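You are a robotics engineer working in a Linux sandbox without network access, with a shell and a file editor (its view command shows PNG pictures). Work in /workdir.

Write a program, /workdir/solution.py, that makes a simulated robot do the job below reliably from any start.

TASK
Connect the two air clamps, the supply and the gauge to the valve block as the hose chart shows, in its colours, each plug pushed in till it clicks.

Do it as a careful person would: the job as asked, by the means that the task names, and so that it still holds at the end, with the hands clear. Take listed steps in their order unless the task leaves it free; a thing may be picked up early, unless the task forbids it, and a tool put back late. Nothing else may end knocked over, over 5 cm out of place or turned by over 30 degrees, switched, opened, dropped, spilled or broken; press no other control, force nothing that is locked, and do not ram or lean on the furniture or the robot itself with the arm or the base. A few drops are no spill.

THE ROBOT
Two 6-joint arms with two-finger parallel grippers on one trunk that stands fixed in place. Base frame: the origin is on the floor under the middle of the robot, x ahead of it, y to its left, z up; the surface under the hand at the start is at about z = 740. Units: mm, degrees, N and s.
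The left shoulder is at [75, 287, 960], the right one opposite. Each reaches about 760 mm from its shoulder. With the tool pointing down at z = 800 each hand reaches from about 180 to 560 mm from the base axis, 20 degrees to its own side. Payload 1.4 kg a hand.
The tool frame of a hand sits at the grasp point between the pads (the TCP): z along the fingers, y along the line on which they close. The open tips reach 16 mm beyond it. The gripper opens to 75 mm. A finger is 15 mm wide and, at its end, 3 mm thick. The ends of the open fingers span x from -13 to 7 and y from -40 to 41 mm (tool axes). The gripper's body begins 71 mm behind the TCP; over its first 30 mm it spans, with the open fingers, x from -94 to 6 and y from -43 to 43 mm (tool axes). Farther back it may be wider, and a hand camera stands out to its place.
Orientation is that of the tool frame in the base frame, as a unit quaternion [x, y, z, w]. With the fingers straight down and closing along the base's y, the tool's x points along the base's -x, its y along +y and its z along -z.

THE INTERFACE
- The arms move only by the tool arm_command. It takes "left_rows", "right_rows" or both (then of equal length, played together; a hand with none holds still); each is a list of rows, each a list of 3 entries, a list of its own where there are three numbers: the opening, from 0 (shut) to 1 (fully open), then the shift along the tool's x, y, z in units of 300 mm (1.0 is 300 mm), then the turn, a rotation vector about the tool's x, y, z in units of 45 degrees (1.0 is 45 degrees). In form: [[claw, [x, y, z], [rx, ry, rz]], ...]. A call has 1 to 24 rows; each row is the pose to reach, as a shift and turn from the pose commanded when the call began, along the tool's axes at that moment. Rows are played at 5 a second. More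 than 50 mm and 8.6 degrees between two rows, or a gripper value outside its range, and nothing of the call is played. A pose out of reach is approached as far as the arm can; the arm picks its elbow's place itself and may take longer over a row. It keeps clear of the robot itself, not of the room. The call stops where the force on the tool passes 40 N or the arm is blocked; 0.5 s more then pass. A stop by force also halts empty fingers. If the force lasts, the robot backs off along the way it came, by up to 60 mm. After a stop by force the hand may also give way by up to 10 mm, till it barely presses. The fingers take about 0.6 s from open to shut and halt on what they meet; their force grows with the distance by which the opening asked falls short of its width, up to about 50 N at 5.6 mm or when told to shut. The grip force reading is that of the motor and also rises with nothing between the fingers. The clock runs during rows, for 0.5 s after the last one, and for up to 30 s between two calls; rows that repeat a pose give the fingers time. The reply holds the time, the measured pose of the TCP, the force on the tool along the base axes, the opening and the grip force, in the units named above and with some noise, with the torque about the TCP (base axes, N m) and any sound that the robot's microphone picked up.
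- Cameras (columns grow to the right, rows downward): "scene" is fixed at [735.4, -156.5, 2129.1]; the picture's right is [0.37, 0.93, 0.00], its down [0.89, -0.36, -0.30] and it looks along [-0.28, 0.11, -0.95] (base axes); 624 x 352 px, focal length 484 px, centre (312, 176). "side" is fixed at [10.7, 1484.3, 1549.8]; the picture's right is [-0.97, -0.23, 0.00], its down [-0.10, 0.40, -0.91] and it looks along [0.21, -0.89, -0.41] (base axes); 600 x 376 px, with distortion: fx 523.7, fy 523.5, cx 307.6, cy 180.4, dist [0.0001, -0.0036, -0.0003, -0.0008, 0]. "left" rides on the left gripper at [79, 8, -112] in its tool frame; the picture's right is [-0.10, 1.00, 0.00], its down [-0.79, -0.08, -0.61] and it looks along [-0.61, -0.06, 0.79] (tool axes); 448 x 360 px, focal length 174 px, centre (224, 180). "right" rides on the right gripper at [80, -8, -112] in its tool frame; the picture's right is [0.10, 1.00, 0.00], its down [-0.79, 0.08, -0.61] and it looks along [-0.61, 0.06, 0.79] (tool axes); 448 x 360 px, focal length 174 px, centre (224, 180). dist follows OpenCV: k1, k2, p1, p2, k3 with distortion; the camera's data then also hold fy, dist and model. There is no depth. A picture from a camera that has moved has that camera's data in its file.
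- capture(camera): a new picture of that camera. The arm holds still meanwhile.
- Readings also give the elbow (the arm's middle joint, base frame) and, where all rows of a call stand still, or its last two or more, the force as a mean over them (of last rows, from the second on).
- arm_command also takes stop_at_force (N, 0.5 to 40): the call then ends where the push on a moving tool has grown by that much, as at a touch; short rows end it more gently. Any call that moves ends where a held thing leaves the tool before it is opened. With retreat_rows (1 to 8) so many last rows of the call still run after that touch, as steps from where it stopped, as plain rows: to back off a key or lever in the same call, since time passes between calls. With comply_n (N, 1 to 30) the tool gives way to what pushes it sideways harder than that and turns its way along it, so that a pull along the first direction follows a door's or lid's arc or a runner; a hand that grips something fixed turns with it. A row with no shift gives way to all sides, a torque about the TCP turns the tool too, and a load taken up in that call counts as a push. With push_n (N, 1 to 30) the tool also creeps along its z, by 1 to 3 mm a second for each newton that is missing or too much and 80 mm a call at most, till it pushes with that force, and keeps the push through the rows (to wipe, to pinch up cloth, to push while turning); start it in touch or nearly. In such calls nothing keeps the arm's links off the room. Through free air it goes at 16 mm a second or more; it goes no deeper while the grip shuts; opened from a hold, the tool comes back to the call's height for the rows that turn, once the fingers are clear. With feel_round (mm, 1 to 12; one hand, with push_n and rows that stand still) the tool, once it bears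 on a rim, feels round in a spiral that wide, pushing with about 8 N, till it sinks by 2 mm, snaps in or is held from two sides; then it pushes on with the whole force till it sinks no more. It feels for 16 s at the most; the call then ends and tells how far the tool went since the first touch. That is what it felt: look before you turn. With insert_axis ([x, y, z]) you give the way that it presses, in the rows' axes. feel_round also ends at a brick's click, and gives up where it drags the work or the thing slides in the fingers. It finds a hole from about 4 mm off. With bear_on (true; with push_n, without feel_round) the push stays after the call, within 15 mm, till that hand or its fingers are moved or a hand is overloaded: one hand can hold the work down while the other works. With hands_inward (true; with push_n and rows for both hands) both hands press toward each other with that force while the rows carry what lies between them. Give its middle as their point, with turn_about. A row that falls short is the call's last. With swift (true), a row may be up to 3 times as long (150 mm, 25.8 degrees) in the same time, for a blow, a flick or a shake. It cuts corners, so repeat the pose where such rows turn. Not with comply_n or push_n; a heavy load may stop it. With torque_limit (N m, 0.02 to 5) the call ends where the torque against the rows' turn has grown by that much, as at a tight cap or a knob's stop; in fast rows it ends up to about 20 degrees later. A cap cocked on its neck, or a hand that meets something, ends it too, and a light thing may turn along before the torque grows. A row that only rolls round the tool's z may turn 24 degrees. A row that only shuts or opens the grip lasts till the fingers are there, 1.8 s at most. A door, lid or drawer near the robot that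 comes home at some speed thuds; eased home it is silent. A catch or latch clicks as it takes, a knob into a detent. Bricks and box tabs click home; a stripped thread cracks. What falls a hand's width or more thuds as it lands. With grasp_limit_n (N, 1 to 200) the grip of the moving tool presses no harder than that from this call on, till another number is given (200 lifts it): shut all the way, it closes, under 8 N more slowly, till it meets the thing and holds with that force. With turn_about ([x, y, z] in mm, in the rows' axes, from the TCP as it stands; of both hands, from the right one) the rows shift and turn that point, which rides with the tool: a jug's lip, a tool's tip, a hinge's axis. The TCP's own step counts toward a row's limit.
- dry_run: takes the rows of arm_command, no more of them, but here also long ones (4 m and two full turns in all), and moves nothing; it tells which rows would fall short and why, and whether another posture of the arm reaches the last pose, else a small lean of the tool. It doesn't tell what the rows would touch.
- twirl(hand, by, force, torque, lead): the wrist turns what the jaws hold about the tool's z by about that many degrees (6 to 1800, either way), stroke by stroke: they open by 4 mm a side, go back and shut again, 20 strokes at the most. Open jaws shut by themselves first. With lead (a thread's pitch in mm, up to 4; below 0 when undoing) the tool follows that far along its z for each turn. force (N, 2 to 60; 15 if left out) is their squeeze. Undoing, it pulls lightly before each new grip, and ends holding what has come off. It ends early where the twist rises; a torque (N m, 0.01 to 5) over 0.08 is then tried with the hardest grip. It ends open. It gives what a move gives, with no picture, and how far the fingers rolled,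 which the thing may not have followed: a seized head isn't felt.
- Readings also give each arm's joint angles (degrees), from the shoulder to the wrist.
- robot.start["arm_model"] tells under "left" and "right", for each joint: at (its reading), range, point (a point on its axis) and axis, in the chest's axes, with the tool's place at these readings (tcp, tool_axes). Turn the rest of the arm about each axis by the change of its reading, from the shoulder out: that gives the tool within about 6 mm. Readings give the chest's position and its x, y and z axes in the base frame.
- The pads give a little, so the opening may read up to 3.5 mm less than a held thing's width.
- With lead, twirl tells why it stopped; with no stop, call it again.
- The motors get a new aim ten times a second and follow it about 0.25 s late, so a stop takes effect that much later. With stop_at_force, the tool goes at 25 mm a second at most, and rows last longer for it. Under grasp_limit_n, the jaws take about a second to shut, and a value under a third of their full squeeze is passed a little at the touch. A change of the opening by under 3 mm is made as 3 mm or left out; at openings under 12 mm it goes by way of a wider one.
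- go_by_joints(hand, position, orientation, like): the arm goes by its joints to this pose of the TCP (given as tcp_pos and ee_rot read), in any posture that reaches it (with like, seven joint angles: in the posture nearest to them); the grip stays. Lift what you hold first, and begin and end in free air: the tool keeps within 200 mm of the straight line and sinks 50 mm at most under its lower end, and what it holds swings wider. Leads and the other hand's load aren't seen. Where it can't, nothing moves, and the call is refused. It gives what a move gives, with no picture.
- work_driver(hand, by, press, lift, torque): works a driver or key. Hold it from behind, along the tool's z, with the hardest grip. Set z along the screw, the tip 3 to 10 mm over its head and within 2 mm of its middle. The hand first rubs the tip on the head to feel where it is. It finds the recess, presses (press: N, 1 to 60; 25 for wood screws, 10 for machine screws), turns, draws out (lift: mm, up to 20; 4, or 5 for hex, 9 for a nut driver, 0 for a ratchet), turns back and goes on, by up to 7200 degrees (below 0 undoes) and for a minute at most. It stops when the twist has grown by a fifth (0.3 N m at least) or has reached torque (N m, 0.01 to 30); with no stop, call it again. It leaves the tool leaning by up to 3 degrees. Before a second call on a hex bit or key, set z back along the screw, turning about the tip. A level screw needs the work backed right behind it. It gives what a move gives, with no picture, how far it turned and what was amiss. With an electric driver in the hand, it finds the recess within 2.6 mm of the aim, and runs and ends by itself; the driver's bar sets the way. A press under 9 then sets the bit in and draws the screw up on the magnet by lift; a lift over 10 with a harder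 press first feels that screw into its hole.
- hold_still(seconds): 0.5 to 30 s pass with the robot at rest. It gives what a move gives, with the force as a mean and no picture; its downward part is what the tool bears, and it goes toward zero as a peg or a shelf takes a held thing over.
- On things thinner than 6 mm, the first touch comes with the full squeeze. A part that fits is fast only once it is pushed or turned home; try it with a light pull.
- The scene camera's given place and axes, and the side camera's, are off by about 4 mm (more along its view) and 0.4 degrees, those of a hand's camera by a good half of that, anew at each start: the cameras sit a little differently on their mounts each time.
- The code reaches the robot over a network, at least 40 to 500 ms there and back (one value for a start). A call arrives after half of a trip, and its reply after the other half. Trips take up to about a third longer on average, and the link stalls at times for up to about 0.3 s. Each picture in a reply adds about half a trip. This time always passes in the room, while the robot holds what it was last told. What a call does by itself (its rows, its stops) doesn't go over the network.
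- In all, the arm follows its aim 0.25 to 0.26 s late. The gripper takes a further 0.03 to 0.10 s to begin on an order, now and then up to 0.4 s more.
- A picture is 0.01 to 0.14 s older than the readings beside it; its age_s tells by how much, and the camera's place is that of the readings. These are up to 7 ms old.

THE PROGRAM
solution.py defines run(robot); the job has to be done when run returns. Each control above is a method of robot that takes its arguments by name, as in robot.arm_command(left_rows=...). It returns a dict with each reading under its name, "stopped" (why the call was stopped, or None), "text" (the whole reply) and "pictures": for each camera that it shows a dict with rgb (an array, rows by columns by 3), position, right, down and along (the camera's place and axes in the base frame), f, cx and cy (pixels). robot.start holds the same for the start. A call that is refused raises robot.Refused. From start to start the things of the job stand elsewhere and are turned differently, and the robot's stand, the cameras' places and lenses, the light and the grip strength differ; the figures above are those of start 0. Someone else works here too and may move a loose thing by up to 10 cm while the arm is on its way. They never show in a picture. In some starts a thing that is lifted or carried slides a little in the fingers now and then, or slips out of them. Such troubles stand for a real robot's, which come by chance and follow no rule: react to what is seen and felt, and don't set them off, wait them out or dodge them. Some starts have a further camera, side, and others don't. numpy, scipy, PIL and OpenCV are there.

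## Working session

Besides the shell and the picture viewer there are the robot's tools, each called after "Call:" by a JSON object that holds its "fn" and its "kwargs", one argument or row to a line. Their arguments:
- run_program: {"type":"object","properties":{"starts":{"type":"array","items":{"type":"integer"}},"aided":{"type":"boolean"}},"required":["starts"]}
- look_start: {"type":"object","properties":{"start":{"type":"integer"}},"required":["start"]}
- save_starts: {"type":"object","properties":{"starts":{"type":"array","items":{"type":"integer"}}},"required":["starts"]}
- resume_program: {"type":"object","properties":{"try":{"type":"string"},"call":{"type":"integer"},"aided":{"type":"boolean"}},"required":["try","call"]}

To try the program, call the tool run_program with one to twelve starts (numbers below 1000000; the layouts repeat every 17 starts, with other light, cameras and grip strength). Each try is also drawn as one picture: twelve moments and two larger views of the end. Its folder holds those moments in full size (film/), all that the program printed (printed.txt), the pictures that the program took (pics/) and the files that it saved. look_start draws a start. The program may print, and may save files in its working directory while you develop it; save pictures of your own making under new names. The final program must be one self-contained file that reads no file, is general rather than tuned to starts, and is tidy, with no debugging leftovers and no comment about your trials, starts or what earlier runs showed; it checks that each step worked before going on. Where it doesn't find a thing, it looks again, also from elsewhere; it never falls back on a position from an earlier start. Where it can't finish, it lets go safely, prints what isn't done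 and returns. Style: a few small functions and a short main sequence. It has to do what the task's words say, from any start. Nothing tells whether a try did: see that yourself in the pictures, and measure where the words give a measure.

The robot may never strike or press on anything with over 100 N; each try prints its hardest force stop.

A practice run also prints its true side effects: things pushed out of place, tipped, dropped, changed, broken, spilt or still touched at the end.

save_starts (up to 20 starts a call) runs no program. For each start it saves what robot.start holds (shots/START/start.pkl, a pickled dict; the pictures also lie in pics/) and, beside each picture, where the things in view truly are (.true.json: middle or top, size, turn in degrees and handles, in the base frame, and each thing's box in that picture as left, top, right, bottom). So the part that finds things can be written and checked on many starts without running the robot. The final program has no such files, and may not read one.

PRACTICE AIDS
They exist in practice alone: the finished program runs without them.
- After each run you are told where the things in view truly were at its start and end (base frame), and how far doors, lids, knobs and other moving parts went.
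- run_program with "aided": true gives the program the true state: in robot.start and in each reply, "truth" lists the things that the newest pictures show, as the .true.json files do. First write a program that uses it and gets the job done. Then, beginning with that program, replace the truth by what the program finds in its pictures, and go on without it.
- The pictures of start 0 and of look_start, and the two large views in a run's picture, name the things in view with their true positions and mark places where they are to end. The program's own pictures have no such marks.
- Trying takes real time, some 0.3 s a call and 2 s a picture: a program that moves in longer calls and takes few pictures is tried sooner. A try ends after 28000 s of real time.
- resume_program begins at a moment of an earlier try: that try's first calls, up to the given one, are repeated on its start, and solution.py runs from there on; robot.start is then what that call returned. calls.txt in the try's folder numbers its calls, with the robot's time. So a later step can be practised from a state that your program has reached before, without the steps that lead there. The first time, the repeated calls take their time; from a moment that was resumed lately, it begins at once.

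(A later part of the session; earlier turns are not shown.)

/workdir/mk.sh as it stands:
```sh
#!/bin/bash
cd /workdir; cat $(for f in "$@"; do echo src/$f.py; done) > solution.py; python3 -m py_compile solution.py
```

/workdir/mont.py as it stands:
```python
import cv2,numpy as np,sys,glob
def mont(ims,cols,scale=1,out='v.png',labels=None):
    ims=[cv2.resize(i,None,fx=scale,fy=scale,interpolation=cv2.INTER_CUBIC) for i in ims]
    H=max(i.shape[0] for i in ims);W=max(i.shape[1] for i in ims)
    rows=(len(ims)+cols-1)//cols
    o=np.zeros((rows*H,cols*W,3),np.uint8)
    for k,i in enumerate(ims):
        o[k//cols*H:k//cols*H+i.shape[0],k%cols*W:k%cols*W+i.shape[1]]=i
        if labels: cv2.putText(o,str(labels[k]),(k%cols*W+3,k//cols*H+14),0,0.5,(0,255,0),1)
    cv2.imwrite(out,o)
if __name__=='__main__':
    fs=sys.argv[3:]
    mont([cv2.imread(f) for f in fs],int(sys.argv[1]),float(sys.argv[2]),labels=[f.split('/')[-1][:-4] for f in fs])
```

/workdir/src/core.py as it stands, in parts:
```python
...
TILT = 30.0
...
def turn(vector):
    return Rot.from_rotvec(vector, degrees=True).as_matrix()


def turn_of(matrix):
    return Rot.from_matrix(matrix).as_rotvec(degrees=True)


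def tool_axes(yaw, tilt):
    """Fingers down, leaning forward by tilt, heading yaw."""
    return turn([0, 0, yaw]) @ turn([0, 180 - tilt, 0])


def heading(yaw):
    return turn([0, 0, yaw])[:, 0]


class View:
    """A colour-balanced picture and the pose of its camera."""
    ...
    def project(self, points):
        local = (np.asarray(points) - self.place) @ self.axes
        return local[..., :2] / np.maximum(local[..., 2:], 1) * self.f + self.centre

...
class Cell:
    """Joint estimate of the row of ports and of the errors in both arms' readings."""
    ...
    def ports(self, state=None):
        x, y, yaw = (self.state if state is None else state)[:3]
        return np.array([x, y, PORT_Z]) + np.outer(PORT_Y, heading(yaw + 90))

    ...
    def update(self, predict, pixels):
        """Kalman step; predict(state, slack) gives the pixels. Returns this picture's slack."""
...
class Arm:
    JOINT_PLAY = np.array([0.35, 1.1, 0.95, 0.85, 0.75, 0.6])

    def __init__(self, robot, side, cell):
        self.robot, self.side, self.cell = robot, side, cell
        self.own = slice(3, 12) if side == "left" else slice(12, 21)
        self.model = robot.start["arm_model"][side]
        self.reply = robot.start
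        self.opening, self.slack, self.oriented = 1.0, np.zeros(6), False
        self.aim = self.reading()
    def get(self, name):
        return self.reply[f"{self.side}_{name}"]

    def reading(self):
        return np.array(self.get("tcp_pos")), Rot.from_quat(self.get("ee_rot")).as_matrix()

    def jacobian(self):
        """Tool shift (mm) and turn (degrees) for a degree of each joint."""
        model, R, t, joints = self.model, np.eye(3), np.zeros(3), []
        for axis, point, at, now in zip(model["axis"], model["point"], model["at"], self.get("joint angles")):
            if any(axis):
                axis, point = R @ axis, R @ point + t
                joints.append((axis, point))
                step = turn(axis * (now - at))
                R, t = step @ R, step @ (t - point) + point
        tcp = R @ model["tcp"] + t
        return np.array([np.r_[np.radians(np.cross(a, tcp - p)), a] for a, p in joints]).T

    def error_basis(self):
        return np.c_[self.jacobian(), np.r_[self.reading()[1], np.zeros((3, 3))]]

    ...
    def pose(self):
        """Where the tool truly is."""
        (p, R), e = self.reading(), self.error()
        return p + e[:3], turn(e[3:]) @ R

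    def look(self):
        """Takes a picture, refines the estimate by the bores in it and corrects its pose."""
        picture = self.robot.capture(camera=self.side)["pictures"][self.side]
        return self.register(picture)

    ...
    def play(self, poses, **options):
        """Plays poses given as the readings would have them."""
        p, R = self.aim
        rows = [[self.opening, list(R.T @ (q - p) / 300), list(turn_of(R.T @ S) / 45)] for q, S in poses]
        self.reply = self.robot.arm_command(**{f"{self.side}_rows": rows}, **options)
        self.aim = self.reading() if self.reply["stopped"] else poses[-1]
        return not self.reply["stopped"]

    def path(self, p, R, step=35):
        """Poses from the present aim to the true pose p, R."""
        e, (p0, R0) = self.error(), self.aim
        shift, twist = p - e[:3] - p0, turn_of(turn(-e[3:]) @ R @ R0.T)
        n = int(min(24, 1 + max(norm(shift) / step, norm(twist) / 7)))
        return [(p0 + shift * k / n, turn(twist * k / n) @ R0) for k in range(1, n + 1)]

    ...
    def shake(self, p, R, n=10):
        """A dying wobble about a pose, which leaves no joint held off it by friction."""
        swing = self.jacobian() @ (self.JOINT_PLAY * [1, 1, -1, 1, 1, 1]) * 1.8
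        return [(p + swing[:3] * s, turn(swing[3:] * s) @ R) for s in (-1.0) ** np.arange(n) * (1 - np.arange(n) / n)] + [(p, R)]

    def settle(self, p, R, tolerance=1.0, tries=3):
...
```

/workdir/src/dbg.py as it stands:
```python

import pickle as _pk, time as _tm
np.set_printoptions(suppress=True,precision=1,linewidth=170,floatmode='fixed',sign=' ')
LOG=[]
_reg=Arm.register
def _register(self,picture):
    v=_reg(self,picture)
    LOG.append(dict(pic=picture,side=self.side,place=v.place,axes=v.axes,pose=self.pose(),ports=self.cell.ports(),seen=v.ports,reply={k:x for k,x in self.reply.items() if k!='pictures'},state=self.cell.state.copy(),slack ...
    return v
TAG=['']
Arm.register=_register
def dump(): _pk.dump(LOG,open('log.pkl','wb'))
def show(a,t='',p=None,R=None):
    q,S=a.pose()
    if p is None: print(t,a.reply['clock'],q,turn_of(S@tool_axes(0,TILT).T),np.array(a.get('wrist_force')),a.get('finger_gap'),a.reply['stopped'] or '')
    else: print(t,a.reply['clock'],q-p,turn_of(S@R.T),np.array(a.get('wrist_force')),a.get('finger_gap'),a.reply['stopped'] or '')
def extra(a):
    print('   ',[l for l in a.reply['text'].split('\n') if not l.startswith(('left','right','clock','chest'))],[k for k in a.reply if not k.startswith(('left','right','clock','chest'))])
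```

View /workdir/v.png

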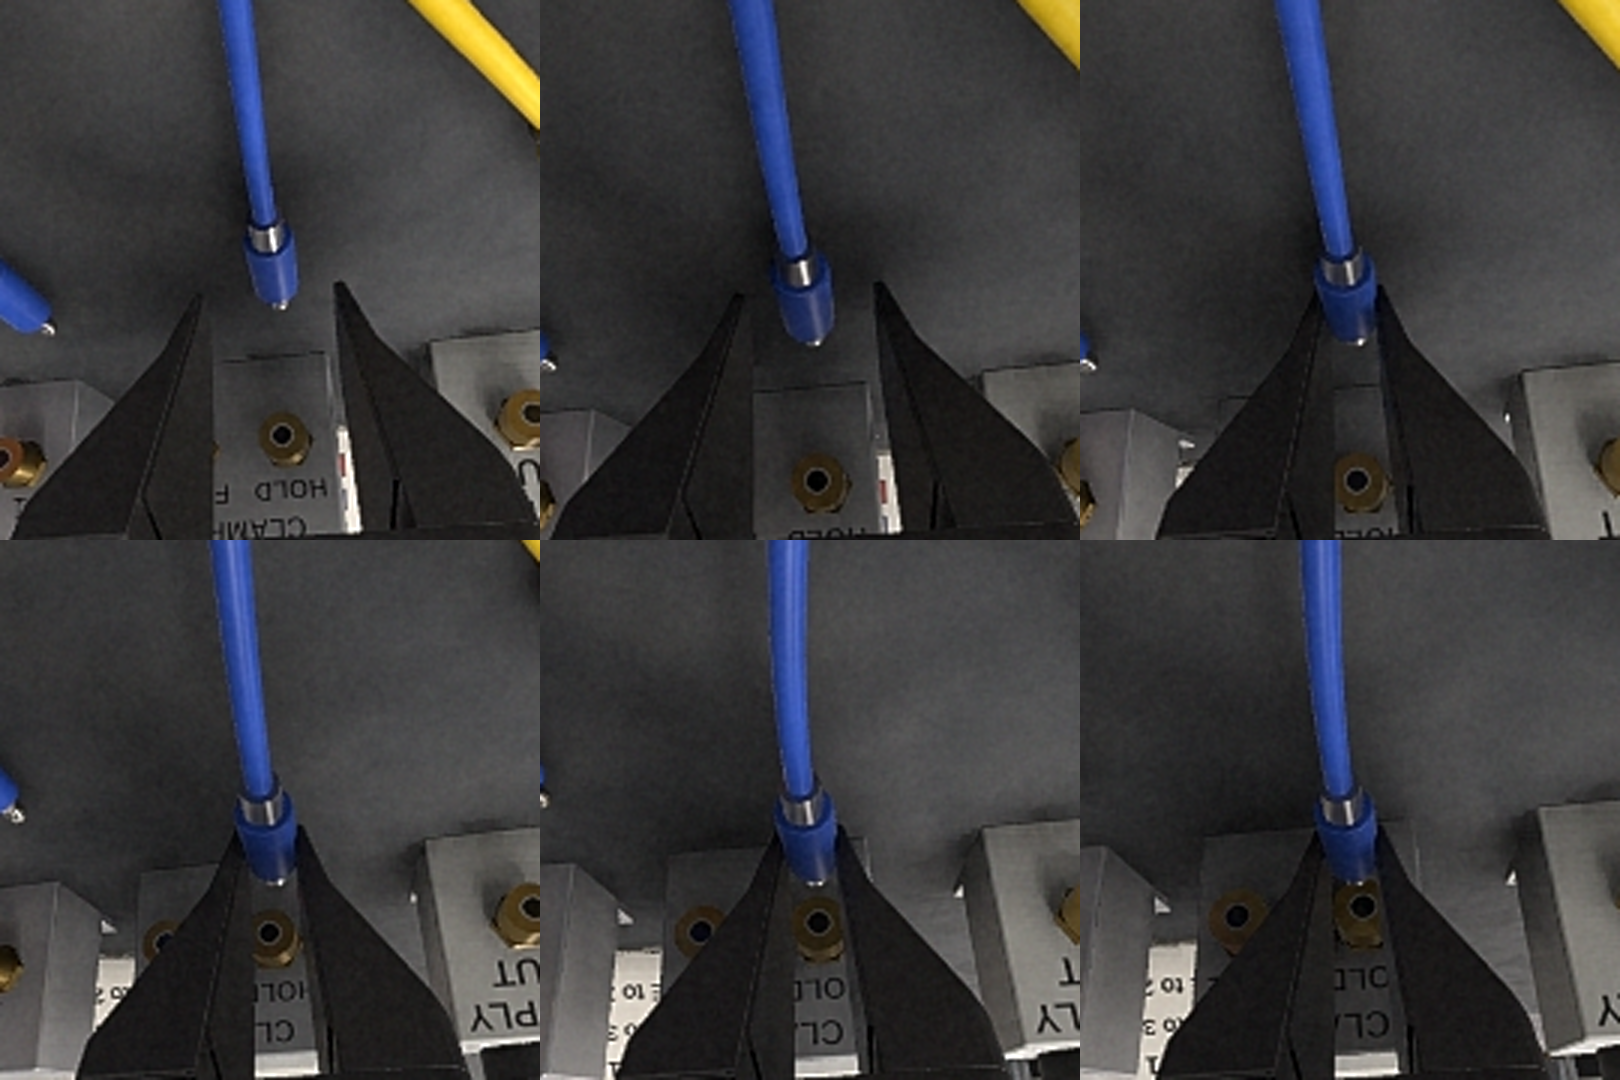

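```bash
cd /workdir; tail -4 runs/006_start0/calls.txt; cat > src/e2.py <<'E'
def run(robot):
    L=_pk.load(open('/workdir/runs/006_start0/log.pkl','rb'))
    if 'arm_model' not in robot.start:
        print('no model');robot.start['arm_model']=_pk.load(open('/workdir/shots/0/start.pkl','rb'))['arm_model']
    cell=Cell();a=Arm(robot,'left',cell);a.reply=robot.hold_still(seconds=.5);a.aim=a.reading();a.opening=0
    cell.state=L[-1]['state'];cell.cov*=0.001;a.slack=L[-1]['slack'];a.oriented=True
    port=cell.ports()[1];R=tool_axes(cell.yaw,TILT);d=heading(cell.yaw)
    p0=port+[0,0,9]
    show(a,'',p0,R)
    for back in (34,28,24):
        a.play(a.path(p0-d*back,R)*3);show(a,f'{back}',p0,R);extra(a)
    a.look()
    for i in range(3):
        a.reply=robot.arm_command(left_rows=[[0,[0,0,0],[0,0,0]]]*10,push_n=15,feel_round=4,insert_axis=list(R.T@d))
        show(a,'feel',p0,R);extra(a);a.look()
    dump()
E
./mk.sh core dbg e2
```

```text
32 55.1 s arm_command
33 58.1 s arm_command
34 58.2 s capture
35 58.6 s capture
```

Call:
{"fn": "resume_program", "kwargs": {
  "try": "006_start0",
  "call": 33
}}

```text
start 0: the program ran to its end; ended at 112 s after 11 calls; force stops 0; side effects: wj hose blue a is still touched; picture: runs/007_start0/film.png
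truly, at the start (base frame, mm): yellow clamp hose middle [273.0, 256.0, 746.0]; yellow hose plug middle [349.0, 355.0, 747.0], turned -57.0 degrees; yellow hose plug middle [382.0, 288.0, 748.0], turned -49.0 degrees; blue clamp hose middle [298.0, 161.0, 746.0]; blue hose plug middle [411.0, 202.0, 747.0], turned -94.0 degrees; blue hose plug middle [410.0, 111.0, 747.0], turned -92.0 degrees; red clamp hose middle [260.0, 15.0, 744.0]; red hose plug middle [369.0, 70.0, 747.0], turned -86.0 degrees; red hose plug middle [376.0, -23.0, 747.0], turned -86.0 degrees; red clamp hose middle [337.0, -84.0, 744.0]; red hose plug middle [452.0, -49.0, 747.0], turned -97.0 degrees; red hose plug middle [447.0, -144.0, 747.0], turned -97.0 degrees; blue clamp hose middle [269.0, -164.0, 746.0]; blue hose plug middle [339.0, -40.0, 755.0], turned -50.0 degrees; blue hose plug middle [399.0, -206.0, 747.0], turned -83.0 degrees; white clamp hose middle [314.0, -301.0, 744.0]
truly, at the end (base frame, mm): yellow clamp hose middle [312.0, 239.0, 764.0]; yellow hose plug middle [349.0, 359.0, 748.0], turned -41.0 degrees; yellow hose plug middle [420.0, 282.0, 754.0], turned -30.0 degrees; blue clamp hose middle [343.0, 153.0, 771.0]; blue hose plug middle [460.0, 194.0, 795.0], turned -93.0 degrees; blue hose plug middle [450.0, 93.0, 748.0], turned -95.0 degrees; red clamp hose middle [260.0, 15.0, 744.0]; red hose plug middle [369.0, 70.0, 747.0], turned -86.0 degrees; red hose plug middle [376.0, -23.0, 747.0], turned -86.0 degrees; red clamp hose middle [337.0, -84.0, 744.0]; red hose plug middle [452.0, -49.0, 747.0], turned -97.0 degrees; red hose plug middle [447.0, -144.0, 747.0], turned -97.0 degrees; blue clamp hose middle [269.0, -164.0, 746.0]; blue hose plug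 middle [339.0, -40.0, 755.0], turned -50.0 degrees; blue hose plug middle [399.0, -206.0, 747.0], turned -83.0 degrees; white clamp hose middle [314.0, -301.0, 744.0]
 59.2 [-41.3  -1.2  -0.5] [ 0.1  0.2 -0.2] [ 0.0  0.8 -0.4] 13.3 
34 60.4 [-33.0  -1.5   4.1] [-0.3 -0.7  0.1] [-5.1  0.1  1.1] 13.3 
    [] ['stopped', 'text', 'pictures']
28 61.6 [-27.4  -0.9   4.1] [-0.2 -0.7  0.1] [-4.0  0.7  0.3] 13.3 
    [] ['stopped', 'text', 'pictures']
24 62.9 [-24.5  -0.0   3.4] [-0.1 -0.5  0.1] [-4.4  0.9  0.9] 13.3 
    [] ['stopped', 'text', 'pictures']
feel 75.9 [-17.8   0.9   5.3] [ 2.2 15.3 -1.1] [ 0.4 -1.0  1.1] 13.3 stopped in row 10 (left hand): it sank and bears again, or is held from two sides; the commanded pose is now the measured one
    ['the left tool went since the first touch: [5.6, 0.0, 0.7]', 'stopped in row 10 (left hand): it sank and bears again, or is held from two sides; the commanded pose is now the measured one'] ['stopped', 'text', 'the left tool went since the first touch', 'stopped in row 10 (left hand)', 'pictures']
feel 94.9 [-19.7  -1.3  12.0] [ 6.5 26.4 -1.3] [-15.7   7.8   4.9] 13.3 
    ['the left tool went since the first touch: [-2.2, 1.5, 6.6]'] ['stopped', 'text', 'the left tool went since the first touch', 'pictures']
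feel 112.2 [-18.6   0.5  16.1] [ 7.6 28.4 -1.2] [-16.6   4.4   0.1] 13.3 
    ['the left tool went since the first touch: [0.8, -1.8, 3.2]'] ['stopped', 'text', 'the left tool went since the first touch', 'pictures']
```

```bash
cd /workdir; python3 - <<E
import pickle,cv2,numpy as np
from mont import mont
L=pickle.load(open('runs/007_start0/log.pkl','rb'))
mont([l['pic']['rgb'][100:220,164:284,::-1] for l in L],4,3)
E
cat > src/e2.py <<'E'
def resume(robot,run,k=-1,side='left'):
    L=_pk.load(open(f'/workdir/runs/{run}/log.pkl','rb'))
    cell=Cell();a=Arm(robot,side,cell);a.reply=robot.hold_still(seconds=.5);a.aim=a.reading();a.opening=0
    cell.state=L[k]['state'];cell.cov*=0.001;a.slack=L[k]['slack'];a.oriented=True
    return cell,a
def run(robot):
    cell,a=resume(robot,'006_start0')
    port=cell.ports()[1];R=tool_axes(cell.yaw,TILT);d=heading(cell.yaw)
    p0=port+[0,22,9]
    a.settle(p0-d*35,R)
    base=a.aim
    K=np.array([80,80,80,10,10,10.])
    np.set_printoptions(precision=2)
    out=[]
    def push(F,adv):
        J=a.jacobian();tau=np.degrees(J[:3].T@F)/1000
        off=J@np.degrees(tau/K)
        tgt=(base[0]+d*adv+off[:3],turn(off[3:])@base[1])
        p,S=a.aim;sh=tgt[0]-p;tw=turn_of(tgt[1]@S.T)
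        a.play([(p+sh*k/4,turn(tw*k/4)@S) for k in (1,2,3,4,4,4,4)])
        q,S=a.reading()
        lag=np.linalg.solve(a.jacobian(),np.r_[a.aim[0]-q,turn_of(a.aim[1]@S.T)])
        print(F,adv,q-base[0],turn_of(S@base[1].T),'lag',lag,'F',np.array(a.get('mean force')),a.get('ft_torque'),a.reply['stopped'] or '')
        out.append((a.jacobian(),lag,a.get('mean force'),a.get('ft_torque')))
    for adv in (10,20,30): push(d*0,adv)
    for F in (3,6,9,12,16,20,12,6,0): push(d*F,30)
    a.look()
    _pk.dump(out,open('k.pkl','wb'))
    dump()
E
./mk.sh core dbg e2
```

```text
(no output)
```

View /workdir/v.png

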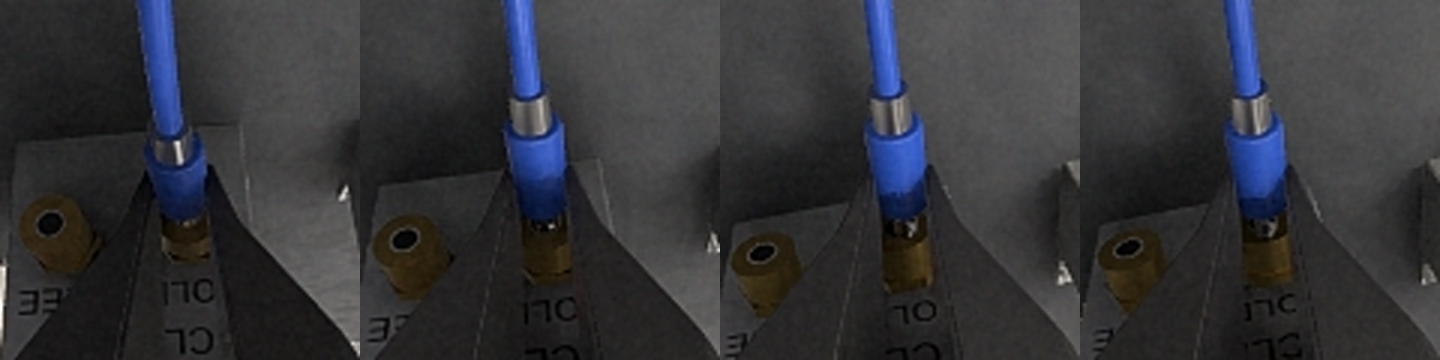

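Call:
{"fn": "resume_program", "kwargs": {
  "try": "006_start0",
  "call": 33
}}

```text
start 0: the program crashed; ended at 86 s after 13 calls; force stops 1, the hardest at 40 N; side effects: wj hose blue a is still touched; picture: runs/008_start0/film.png
truly, at the start (base frame, mm): yellow clamp hose middle [273.0, 256.0, 746.0]; yellow hose plug middle [349.0, 355.0, 747.0], turned -57.0 degrees; yellow hose plug middle [382.0, 288.0, 748.0], turned -49.0 degrees; blue clamp hose middle [298.0, 161.0, 746.0]; blue hose plug middle [411.0, 202.0, 747.0], turned -94.0 degrees; blue hose plug middle [410.0, 111.0, 747.0], turned -92.0 degrees; red clamp hose middle [260.0, 15.0, 744.0]; red hose plug middle [369.0, 70.0, 747.0], turned -86.0 degrees; red hose plug middle [376.0, -23.0, 747.0], turned -86.0 degrees; red clamp hose middle [337.0, -84.0, 744.0]; red hose plug middle [452.0, -49.0, 747.0], turned -97.0 degrees; red hose plug middle [447.0, -144.0, 747.0], turned -97.0 degrees; blue clamp hose middle [269.0, -164.0, 746.0]; blue hose plug middle [339.0, -40.0, 755.0], turned -50.0 degrees; blue hose plug middle [399.0, -206.0, 747.0], turned -83.0 degrees; white clamp hose middle [314.0, -301.0, 744.0]
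truly, at the end (base frame, mm): yellow clamp hose middle [323.0, 249.0, 749.0]; yellow hose plug middle [353.0, 367.0, 748.0], turned -40.0 degrees; yellow hose plug middle [434.0, 307.0, 749.0], turned -39.0 degrees; blue clamp hose middle [358.0, 163.0, 752.0]; blue hose plug middle [478.0, 215.0, 768.0], turned -91.0 degrees; blue hose plug middle [460.0, 92.0, 748.0], turned -98.0 degrees; red clamp hose middle [260.0, 15.0, 744.0]; red hose plug middle [369.0, 70.0, 747.0], turned -86.0 degrees; red hose plug middle [376.0, -23.0, 747.0], turned -86.0 degrees; red clamp hose middle [337.0, -84.0, 744.0]; red hose plug middle [452.0, -49.0, 747.0], turned -97.0 degrees; red hose plug middle [447.0, -144.0, 747.0], turned -97.0 degrees; blue clamp hose middle [269.0, -164.0, 746.0]; blue hose plug middle [339.0, -40.0, 755.0], turned -50.0 degrees; blue hose plug middle [399.0, -206.0, 747.0], turned -83.0 degrees; white clamp hose middle [314.0, -301.0, 744.0]
[ 0.00  0.00  0.00] 10 [10.40 -1.70  6.30] [-0.38 -1.45  0.16] lag [-0.27  1.42 -1.09  1.13 -0.21 -0.38] F [-4.11  0.34  0.46] [-0.01, -0.04, 0.03] 
[ 0.00  0.00  0.00] 20 [19.90 -2.50  6.60] [-0.41 -1.56  0.27] lag [-0.42  1.54 -1.29  1.31 -0.35 -0.60] F [-4.34  0.54  0.31] [-0.04, -0.07, 0.06] 
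[ 0.00  0.00  0.00] 30 [26.80 -1.20  5.00] [-0.20 -0.83  0.32] lag [-0.35  1.55 -1.45  0.70 -0.36 -0.56] F [-5.19  0.31  0.35] [-0.01, -0.09, 0.05] 
[ 3.00  0.01  0.00] 30 [27.70 -0.90  5.50] [-0.02 -0.94  0.13] lag [-0.52  1.20 -2.12 -3.08  0.18 -0.27] F [-8.12  0.55  0.45] [0.03, -0.06, 0.04] 
[ 6.00  0.02  0.00] 30 [28.70 -0.80  5.50] [ 0.09 -0.94  0.17] lag [-0.71  0.70 -2.65 -6.97  0.65 -0.24] F [-12.58   1.34   2.30] [0.0, -0.05, 0.02] 
[ 9.00  0.02  0.00] 30 [29.50 -0.60  3.40] [ 0.05 -0.83  0.27] lag [ -0.83  -0.12  -3.25 -10.54   1.28  -0.30] F [-15.45   0.60   3.55] [0.02, -0.01, 0.01] 
[ 12.00   0.03   0.00] 30 [30.60  0.10 -1.00] [ 0.33 -0.47  0.11] lag [ -0.95  -1.61  -3.53 -14.09   1.77   0.03] F [-20.89   1.98   6.17] [-0.05, -0.04, 0.0] 
[ 16.00   0.04   0.00] 30 [ 32.10   1.60 -10.30] [ 1.27  0.38  0.13] lag [ -1.26  -4.46  -3.36 -19.12   1.79   0.16] F [-27.13   3.44   8.65] [-0.15, -0.42, -0.05] 
Traceback (most recent call last):
  File "solution.py", line 302, in run
    for F in (3,6,9,12,16,20,12,6,0): push(d*F,30)
                                      ~~~~^^^^^^^^
  File "solution.py", line 299, in push
    print(F,adv,q-base[0],turn_of(S@base[1].T),'lag',lag,'F',np.array(a.get('mean force')),a.get('ft_torque'),a.reply['stopped'] or '')
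                                                                      ~~~~~^^^^^^^^^^^^^^
  File "solution.py", line 156, in get
    return self.reply[f"{self.side}_{name}"]
           ~~~~~~~~~~^^^^^^^^^^^^^^^^^^^^^^^
KeyError: 'left_mean force'
```

```bash
cd /workdir; python3 - <<'E'
s=open('src/core.py').read()
a=s.index('    def jacobian(self):');b=s.index('    def error_basis')
s=s[:a]+'''    def chain(self, extra=np.zeros(6)):
        """Tool place, axes and Jacobian (per degree) with the joints turned on by extra."""
        model, R, t, joints = self.model, np.eye(3), np.zeros(3), []
        for axis, point, at, now in zip(model["axis"], model["point"], model["at"], self.get("joint angles")):
            if any(axis):
                axis, point = R @ axis, R @ point + t
                step = turn(axis * (now - at + extra[len(joints)]))
                R, t = step @ R, step @ (t - point) + point
                joints.append((axis, point))
        tcp = R @ model["tcp"] + t
        return tcp, R, np.array([np.r_[np.radians(np.cross(a, tcp - p)), a] for a, p in joints]).T

    def jacobian(self):
        return self.chain()[2]

    def pressing(self, p, R, force):
        """The aim that makes the soft joints bear with a force while the tool stays at p, R."""
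        tcp, R0, J = self.chain()
        torque = np.degrees(J[:3].T @ force) / 1000
        bent, R1, _ = self.chain(np.degrees(torque / self.JOINT_STIFFNESS))
        return p + bent - tcp, R1 @ R0.T @ R

'''+s[b:]
s=s.replace("    JOINT_PLAY =","    JOINT_STIFFNESS = np.array([80, 80, 80, 10, 10, 10.0])\n    JOINT_PLAY =")
open('src/core.py','w').write(s)
s=open('src/e2.py').read()
open('src/dbg.py','a').write(s[:s.index('def run')])
E
cat > src/e2.py <<'E'
def run(robot):
    cell,a=resume(robot,'006_start0')
    port=cell.ports()[1];R=tool_axes(cell.yaw,TILT);d=heading(cell.yaw)
    p0=port+[0,0,9]
    a.settle(p0-d*34,R);a.look();a.settle(p0-d*34,R,tolerance=.5);show(a,'',p0,R)
    base=a.aim
    swing=a.jacobian()@(a.JOINT_PLAY*[1,1,-1,1,1,1])*1.2
    cur=[0,0]
    def push(adv,F,n=8):
        poses=[]
        for k in range(1,n+1):
            s=(-1)**k*(1 if k<n-2 else (n-k)/3)
            p,S=a.pressing(base[0]+d*(cur[0]+(adv-cur[0])*min(1,k/(n-3))),base[1],d*(cur[1]+(F-cur[1])*min(1,k/(n-3))))
            poses.append((p+swing[:3]*s,turn(swing[3:]*s)@S))
        cur[:]=adv,F
        a.play(poses);show(a,f'{adv} {F}',p0,R);extra(a)
    for adv in (4,8,12,16,20,24): push(adv,0)
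    a.look()
    for F in (3,6,9,12,15,18,22): push(24,F)
    a.look()
    push(24,0);a.look()
    dump()
E
./mk.sh core dbg e2
```

```text
(no output)
```

Call:
{"fn": "resume_program", "kwargs": {
  "try": "006_start0",
  "call": 33
}}

```text
start 0: the program crashed; ended at 103 s after 21 calls; force stops 0; side effects: wj hose blue a is still touched; picture: runs/009_start0/film.png
truly, at the start (base frame, mm): yellow clamp hose middle [273.0, 256.0, 746.0]; yellow hose plug middle [349.0, 355.0, 747.0], turned -57.0 degrees; yellow hose plug middle [382.0, 288.0, 748.0], turned -49.0 degrees; blue clamp hose middle [298.0, 161.0, 746.0]; blue hose plug middle [411.0, 202.0, 747.0], turned -94.0 degrees; blue hose plug middle [410.0, 111.0, 747.0], turned -92.0 degrees; red clamp hose middle [260.0, 15.0, 744.0]; red hose plug middle [369.0, 70.0, 747.0], turned -86.0 degrees; red hose plug middle [376.0, -23.0, 747.0], turned -86.0 degrees; red clamp hose middle [337.0, -84.0, 744.0]; red hose plug middle [452.0, -49.0, 747.0], turned -97.0 degrees; red hose plug middle [447.0, -144.0, 747.0], turned -97.0 degrees; blue clamp hose middle [269.0, -164.0, 746.0]; blue hose plug middle [339.0, -40.0, 755.0], turned -50.0 degrees; blue hose plug middle [399.0, -206.0, 747.0], turned -83.0 degrees; white clamp hose middle [314.0, -301.0, 744.0]
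truly, at the end (base frame, mm): yellow clamp hose middle [316.0, 238.0, 753.0]; yellow hose plug middle [350.0, 358.0, 748.0], turned -43.0 degrees; yellow hose plug middle [428.0, 287.0, 750.0], turned -39.0 degrees; blue clamp hose middle [349.0, 150.0, 757.0]; blue hose plug middle [468.0, 192.0, 784.0], turned -90.0 degrees; blue hose plug middle [453.0, 92.0, 748.0], turned -94.0 degrees; red clamp hose middle [260.0, 15.0, 744.0]; red hose plug middle [369.0, 70.0, 747.0], turned -86.0 degrees; red hose plug middle [376.0, -23.0, 747.0], turned -86.0 degrees; red clamp hose middle [337.0, -84.0, 744.0]; red hose plug middle [452.0, -49.0, 747.0], turned -97.0 degrees; red hose plug middle [447.0, -144.0, 747.0], turned -97.0 degrees; blue clamp hose middle [269.0, -164.0, 746.0]; blue hose plug middle [339.0, -40.0, 755.0], turned -50.0 degrees; blue hose plug middle [399.0, -206.0, 747.0], turned -83.0 degrees; white clamp hose middle [314.0, -301.0, 744.0]
 77.8 [-33.6  -0.9  -0.1] [ 0.0 -0.0 -0.1] [ 0.1 -0.2 -1.1] 13.3 
4 0 80.1 [-32.3  -0.4   0.1] [-0.1 -0.0  0.0] [-2.0  1.1  0.2] 13.3 
    [] ['stopped', 'text', 'pictures']
8 0 82.3 [-28.0  -0.9   2.1] [-0.2 -0.5 -0.0] [-3.5  1.1  0.0] 13.3 
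    [] ['stopped', 'text', 'pictures']
12 0 84.6 [-25.8  -0.6   2.2] [ 0.1 -0.0 -0.0] [-4.6  1.0  1.2] 13.3 
    [] ['stopped', 'text', 'pictures']
16 0 86.8 [-25.4  -0.1   2.0] [ 0.4  0.6 -0.3] [-5.5  0.9  1.2] 13.3 
    [] ['stopped', 'text', 'pictures']
20 0 89.0 [-25.0   0.2   2.1] [ 0.9  1.5 -0.3] [-8.6  1.2  3.3] 13.3 
    [] ['stopped', 'text', 'pictures']
24 0 91.2 [-24.7   0.2   2.1] [ 0.9  2.1 -0.5] [-8.0  1.4  4.3] 13.3 
    [] ['stopped', 'text', 'pictures']
24 3 93.9 [-23.8   0.3   2.8] [ 0.9  2.1 -0.5] [-11.1   1.7   5.6] 13.3 
    [] ['stopped', 'text', 'pictures']
24 6 96.1 [-23.0   0.6   3.0] [ 0.9  2.0 -0.5] [-12.5   1.3   6.4] 13.3 
    [] ['stopped', 'text', 'pictures']
24 9 98.3 [-22.1   0.9   3.5] [ 0.9  1.9 -0.5] [-16.7   1.9   5.9] 13.3 
    [] ['stopped', 'text', 'pictures']
24 12 100.5 [-14.7   1.1   4.6] [ 0.9  0.3 -0.1] [-17.2   1.5   3.9] 13.3 
    [] ['stopped', 'text', 'pictures']
24 15 103.3 [-17.2   0.5   3.6] [ 0.7  0.9 -0.4] [-0.7 -0.6  1.8] 13.3 stopped in row 8 (left hand): the arm was blocked; the commanded pose is now the measured one
    ['stops so far: 1', 'stopped in row 8 (left hand): the arm was blocked; the commanded pose is now the measured one'] ['stopped', 'text', 'stops so far', 'stopped in row 8 (left hand)', 'pictures']
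Traceback (most recent call last):
  File "solution.py", line 311, in run
    for F in (3,6,9,12,15,18,22): push(24,F)
                                  ~~~~^^^^^^
  File "solution.py", line 308, in push
    a.play(poses);show(a,f'{adv} {F}',p0,R);extra(a)
    ~~~~~~^^^^^^^
  File "solution.py", line 235, in play
    self.reply = self.robot.arm_command(**{f"{self.side}_rows": rows}, **options)
                 ~~~~~~~~~~~~~~~~~~~~~~^^^^^^^^^^^^^^^^^^^^^^^^^^^^^^^^^^^^^^^^^^
Refused: row 1 steps farther than a row can; nothing moved
```

```bash
cd /workdir; python3 - <<'E'
s=open('src/dbg.py').read()
a=s.index('def extra');b=s.index('def resume')
s=s[:a]+'''def extra(a):
    x=[l for l in a.reply['text'].split('\\n') if not l.startswith(('left','right','clock','chest','stop'))]
    if x: print('   ',x,[k for k in a.reply if not k.startswith(('left','right','clock','chest','stop','text','pict'))])
'''+s[b:]
open('src/dbg.py','w').write(s)
E
cat > src/e2.py <<'E'
def run(robot):
    cell,a=resume(robot,'006_start0')
    port=cell.ports()[1];R=tool_axes(cell.yaw,TILT);d=heading(cell.yaw)
    p0=port+[0,0,8.5]
    a.settle(p0-d*29,R);a.look();a.settle(p0-d*29,R,tolerance=.5);show(a,'',p0,R)
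    base=a.aim;J=a.jacobian()
    swing=J@(a.JOINT_PLAY*[1,1,-1,1,1,1])*2
    lead=J@(a.JOINT_PLAY*np.tanh(np.linalg.solve(J,np.r_[d*10,0,0,0])/0.3));print(lead)
    cur=[0,0]
    def push(adv,F,n=8,amp=1):
        poses=[]
        for k in range(1,n+1):
            s=(-1)**k*(1 if k<n-2 else (n-k)/3)*amp
            p,S=a.pressing(base[0]+d*(cur[0]+(adv-cur[0])*min(1,k/(n-3))),base[1],d*(cur[1]+(F-cur[1])*min(1,k/(n-3))))
            o=swing*s+lead*0.7
            poses.append((p+o[:3],turn(o[3:])@S))
        cur[:]=adv,F
        ok=a.play(poses);show(a,f'{adv} {F}',p0,R);extra(a);return ok
    for adv in (4,8,12,16): push(adv,0)
    a.look()
    for F in (2,4,6,8,10,12,14,16,18,20,22):
        if not push(17,F,n=5,amp=0): break
    a.look()
    dump()
E
./mk.sh core dbg e2
```

```text
(no output)
```

Call:
{"fn": "resume_program", "kwargs": {
  "try": "006_start0",
  "call": 33
}}

```text
start 0: the program ran to its end; ended at 101 s after 22 calls; force stops 0; side effects: wj hose blue a is still touched; picture: runs/010_start0/film.png
truly, at the start (base frame, mm): yellow clamp hose middle [273.0, 256.0, 746.0]; yellow hose plug middle [349.0, 355.0, 747.0], turned -57.0 degrees; yellow hose plug middle [382.0, 288.0, 748.0], turned -49.0 degrees; blue clamp hose middle [298.0, 161.0, 746.0]; blue hose plug middle [411.0, 202.0, 747.0], turned -94.0 degrees; blue hose plug middle [410.0, 111.0, 747.0], turned -92.0 degrees; red clamp hose middle [260.0, 15.0, 744.0]; red hose plug middle [369.0, 70.0, 747.0], turned -86.0 degrees; red hose plug middle [376.0, -23.0, 747.0], turned -86.0 degrees; red clamp hose middle [337.0, -84.0, 744.0]; red hose plug middle [452.0, -49.0, 747.0], turned -97.0 degrees; red hose plug middle [447.0, -144.0, 747.0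], turned -97.0 degrees; blue clamp hose middle [269.0, -164.0, 746.0]; blue hose plug middle [339.0, -40.0, 755.0], turned -50.0 degrees; blue hose plug middle [399.0, -206.0, 747.0], turned -83.0 degrees; white clamp hose middle [314.0, -301.0, 744.0]
truly, at the end (base frame, mm): yellow clamp hose middle [311.0, 238.0, 752.0]; yellow hose plug middle [350.0, 358.0, 748.0], turned -42.0 degrees; yellow hose plug middle [422.0, 284.0, 750.0], turned -40.0 degrees; blue clamp hose middle [342.0, 149.0, 755.0]; blue hose plug middle [460.0, 192.0, 773.0], turned -91.0 degrees; blue hose plug middle [448.0, 94.0, 748.0], turned -92.0 degrees; red clamp hose middle [260.0, 15.0, 744.0]; red hose plug middle [369.0, 70.0, 747.0], turned -86.0 degrees; red hose plug middle [376.0, -23.0, 747.0], turned -86.0 degrees; red clamp hose middle [337.0, -84.0, 744.0]; red hose plug middle [452.0, -49.0, 747.0], turned -97.0 degrees; red hose plug middle [447.0, -144.0, 747.0], turned -97.0 degrees; blue clamp hose middle [269.0, -164.0, 746.0]; blue hose plug middle [339.0, -40.0, 755.0], turned -50.0 degrees; blue hose plug middle [399.0, -206.0, 747.0], turned -83.0 degrees; white clamp hose middle [314.0, -301.0, 744.0]
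 77.8 [-28.3   0.3  -0.5] [ 0.0 -0.0 -0.0] [ 0.4 -0.9 -1.0] 13.3 
[ 0.4  1.1 -4.4  0.2  1.1 -0.4]
4 0 80.0 [-26.2   0.3  -1.8] [ 0.2  0.7 -0.2] [-1.3  0.5  0.7] 13.3 
8 0 82.2 [-26.0   0.5  -4.1] [ 0.5  1.4 -0.4] [-3.7  0.4 -0.2] 13.3 
12 0 84.4 [-25.7   0.7  -5.0] [ 0.7  2.1 -0.4] [-5.1  1.3  0.1] 13.3 
16 0 86.6 [-25.3   1.1  -6.5] [ 0.7  3.1 -0.7] [-4.7 -0.4  0.0] 13.3 
17 2 88.7 [-24.9   1.2  -6.4] [ 0.7  3.0 -0.6] [-9.1  0.6  1.1] 13.3 
17 4 90.3 [-24.2   1.3  -6.0] [ 0.7  2.9 -0.5] [-9.9  1.9  1.3] 13.3 
17 6 91.9 [-23.7   1.4  -5.9] [ 0.7  2.8 -0.5] [-13.3   1.2   1.5] 13.3 
17 8 93.5 [-22.8   1.5  -5.8] [ 0.7  2.7 -0.6] [-13.0   0.5   1.6] 13.3 
17 10 95.2 [-22.3   1.7  -5.6] [ 0.7  2.6 -0.5] [-15.4   2.0   1.4] 13.3 
17 12 96.8 [-22.1   1.8  -5.4] [ 0.7  2.5 -0.5] [-18.3   1.1   2.5] 13.3 
17 14 98.4 [-21.3   1.9  -5.3] [ 0.7  2.5 -0.5] [-20.6   2.4   3.2] 13.3 
17 16 100.5 [-24.2   1.2  -7.0] [ 0.7  3.1 -0.6] [-0.7  0.2 -1.3] 13.3 stopped in row 5 (left hand): the arm was blocked; the commanded pose is now the measured one
```

```bash
cd /workdir; cat > src/e2.py <<'E'
def run(robot):
    cell,a=resume(robot,'006_start0')
    port=cell.ports()[1];R=tool_axes(cell.yaw,TILT);d=heading(cell.yaw)
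    p0=port+[0,0,9]
    a.settle(p0-d*30,R);a.look();a.settle(p0-d*30,R,tolerance=.5);show(a,'',p0,R)
    base=a.aim[0]+p0-d*30-a.pose()[0],a.aim[1]
    def push(adv,F,shake=True):
        p,S=a.pressing(base[0]+d*adv,base[1],d*F)
        ok=a.play([(p,S)]+(a.shake(p,S) if shake else [(p,S)]*3));show(a,f'{adv} {F}',p0,R);extra(a);return ok
    for adv in (3,6,9,12,15,18): push(adv,0)
    a.look()
    for F in (2,4,6,8,10,12,13,14,15,16,18,20,22):
        if not push(18,F,F<7): break
    a.look()
    dump()
E
./mk.sh core dbg e2
```

```text
(no output)
```

Call:
{"fn": "resume_program", "kwargs": {
  "try": "006_start0",
  "call": 33
}}

```text
start 0: the program ran to its end; ended at 109 s after 22 calls; force stops 0; side effects: wj hose blue a is still touched; picture: runs/011_start0/film.png
truly, at the start (base frame, mm): yellow clamp hose middle [273.0, 256.0, 746.0]; yellow hose plug middle [349.0, 355.0, 747.0], turned -57.0 degrees; yellow hose plug middle [382.0, 288.0, 748.0], turned -49.0 degrees; blue clamp hose middle [298.0, 161.0, 746.0]; blue hose plug middle [411.0, 202.0, 747.0], turned -94.0 degrees; blue hose plug middle [410.0, 111.0, 747.0], turned -92.0 degrees; red clamp hose middle [260.0, 15.0, 744.0]; red hose plug middle [369.0, 70.0, 747.0], turned -86.0 degrees; red hose plug middle [376.0, -23.0, 747.0], turned -86.0 degrees; red clamp hose middle [337.0, -84.0, 744.0]; red hose plug middle [452.0, -49.0, 747.0], turned -97.0 degrees; red hose plug middle [447.0, -144.0, 747.0], turned -97.0 degrees; blue clamp hose middle [269.0, -164.0, 746.0]; blue hose plug middle [339.0, -40.0, 755.0], turned -50.0 degrees; blue hose plug middle [399.0, -206.0, 747.0], turned -83.0 degrees; white clamp hose middle [314.0, -301.0, 744.0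]
truly, at the end (base frame, mm): yellow clamp hose middle [311.0, 238.0, 752.0]; yellow hose plug middle [350.0, 358.0, 748.0], turned -41.0 degrees; yellow hose plug middle [422.0, 284.0, 750.0], turned -39.0 degrees; blue clamp hose middle [342.0, 149.0, 756.0]; blue hose plug middle [460.0, 192.0, 775.0], turned -91.0 degrees; blue hose plug middle [448.0, 94.0, 748.0], turned -92.0 degrees; red clamp hose middle [260.0, 15.0, 744.0]; red hose plug middle [369.0, 70.0, 747.0], turned -86.0 degrees; red hose plug middle [376.0, -23.0, 747.0], turned -86.0 degrees; red clamp hose middle [337.0, -84.0, 744.0]; red hose plug middle [452.0, -49.0, 747.0], turned -97.0 degrees; red hose plug middle [447.0, -144.0, 747.0], turned -97.0 degrees; blue clamp hose middle [269.0, -164.0, 746.0]; blue hose plug middle [339.0, -40.0, 755.0], turned -50.0 degrees; blue hose plug middle [399.0, -206.0, 747.0], turned -83.0 degrees; white clamp hose middle [314.0, -301.0, 744.0]
 74.8 [-31.3   0.8  -1.0] [ 0.0  0.2 -0.0] [ 0.4  0.5 -0.5] 13.3 
3 0 77.8 [-26.5  -0.8   0.3] [ 0.1  0.1 -0.1] [-2.1 -0.1 -1.1] 13.3 
6 0 80.9 [-26.1  -0.3   0.1] [ 0.1  0.7  0.0] [ 1.0 -0.2  0.3] 13.3 
9 0 83.9 [-25.9   0.1  -1.5] [ 0.3  0.9 -0.1] [-3.1  0.7 -0.6] 13.3 
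12 0 87.0 [-25.6   0.3  -2.8] [ 0.4  1.6 -0.2] [-2.2  0.5  0.2] 13.3 
15 0 90.0 [-25.4   0.2  -4.6] [ 0.5  2.1 -0.2] [-2.3 -0.7 -0.5] 13.3 
18 0 93.0 [-25.6   0.3  -5.2] [ 0.8  2.9 -0.3] [-3.9 -0.4 -0.5] 13.3 
18 2 96.4 [-24.9   0.5  -5.5] [ 0.9  2.8 -0.3] [-5.9 -0.1  0.4] 13.3 
18 4 99.4 [-24.2   0.8  -5.2] [ 0.7  2.8 -0.2] [-6.8  0.3  0.4] 13.3 
18 6 102.4 [-23.8   0.6  -5.1] [ 0.7  2.7 -0.2] [-8.7  0.7  0.7] 13.3 
18 8 103.8 [-23.3   0.8  -4.9] [ 0.7  2.6 -0.2] [-12.5   0.6   0.6] 13.3 
18 10 105.2 [-22.4   0.9  -4.3] [ 0.7  2.4 -0.1] [-13.4   0.6   1.6] 13.3 
18 12 106.7 [-21.9   0.9  -4.2] [ 0.7  2.3 -0.1] [-15.8   1.6   2.0] 13.3 
18 13 108.6 [-25.3   0.3  -6.0] [ 0.8  3.0 -0.4] [-0.5 -0.1 -1.0] 13.3 stopped in row 4 (left hand): the arm was blocked; the commanded pose is now the measured one
```

```bash
cd /workdir; cat > lib.py <<'E'
import pickle,sys,numpy as np,cv2
from mont import mont
def load(*parts):
    g={}
    exec('\n'.join(open(f'/workdir/src/{p}.py').read() for p in parts),g);return g
def logs(run):
    import glob
    return pickle.load(open(glob.glob(f'/workdir/runs/{run}*/log.pkl')[0],'rb'))
np.set_printoptions(suppress=True,precision=1,linewidth=170)
E
python3 - <<E
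from lib import *
globals().update(load('core'))
ims=[]
for run,k in (('006',6),('006',9),('011',0),('011',1),('009',1)) :
  try:
    l=logs(run)[k];v=View(l['pic']);v.place,v.axes=l['place'],l['axes'];p,R=l['pose']
    Z=12;x0,y0=204,132
    im=cv2.resize((255*(l['pic']['rgb'][y0:y0+66,x0:x0+40,::-1]/255)**.6).astype(np.uint8),None,fx=Z,fy=Z,interpolation=cv2.INTER_CUBIC)
    def dr(P,c): cv2.polylines(im,[((v.project(P)+.5-[x0,y0])*Z).astype(np.int32)],True,c,1)
    t=np.linspace(0,6.28,30);circ=np.c_[0*t,np.cos(t),np.sin(t)]
    dr(l['ports'][1]+circ*4,(0,255,0))
    T=R@tool_axes(0,30).T
    for s,r in ((26,.5),(22,3.5),(12,7.5),(-16,7.5),(-16,4.7),(-26,4.7)): dr(p+([s-1,0,-9]+circ*r)@T.T,(0,255,255))
    ims.append(im)
  except Exception as e: print(e)
mont(ims,4)
E
```

```text
list index out of range
```

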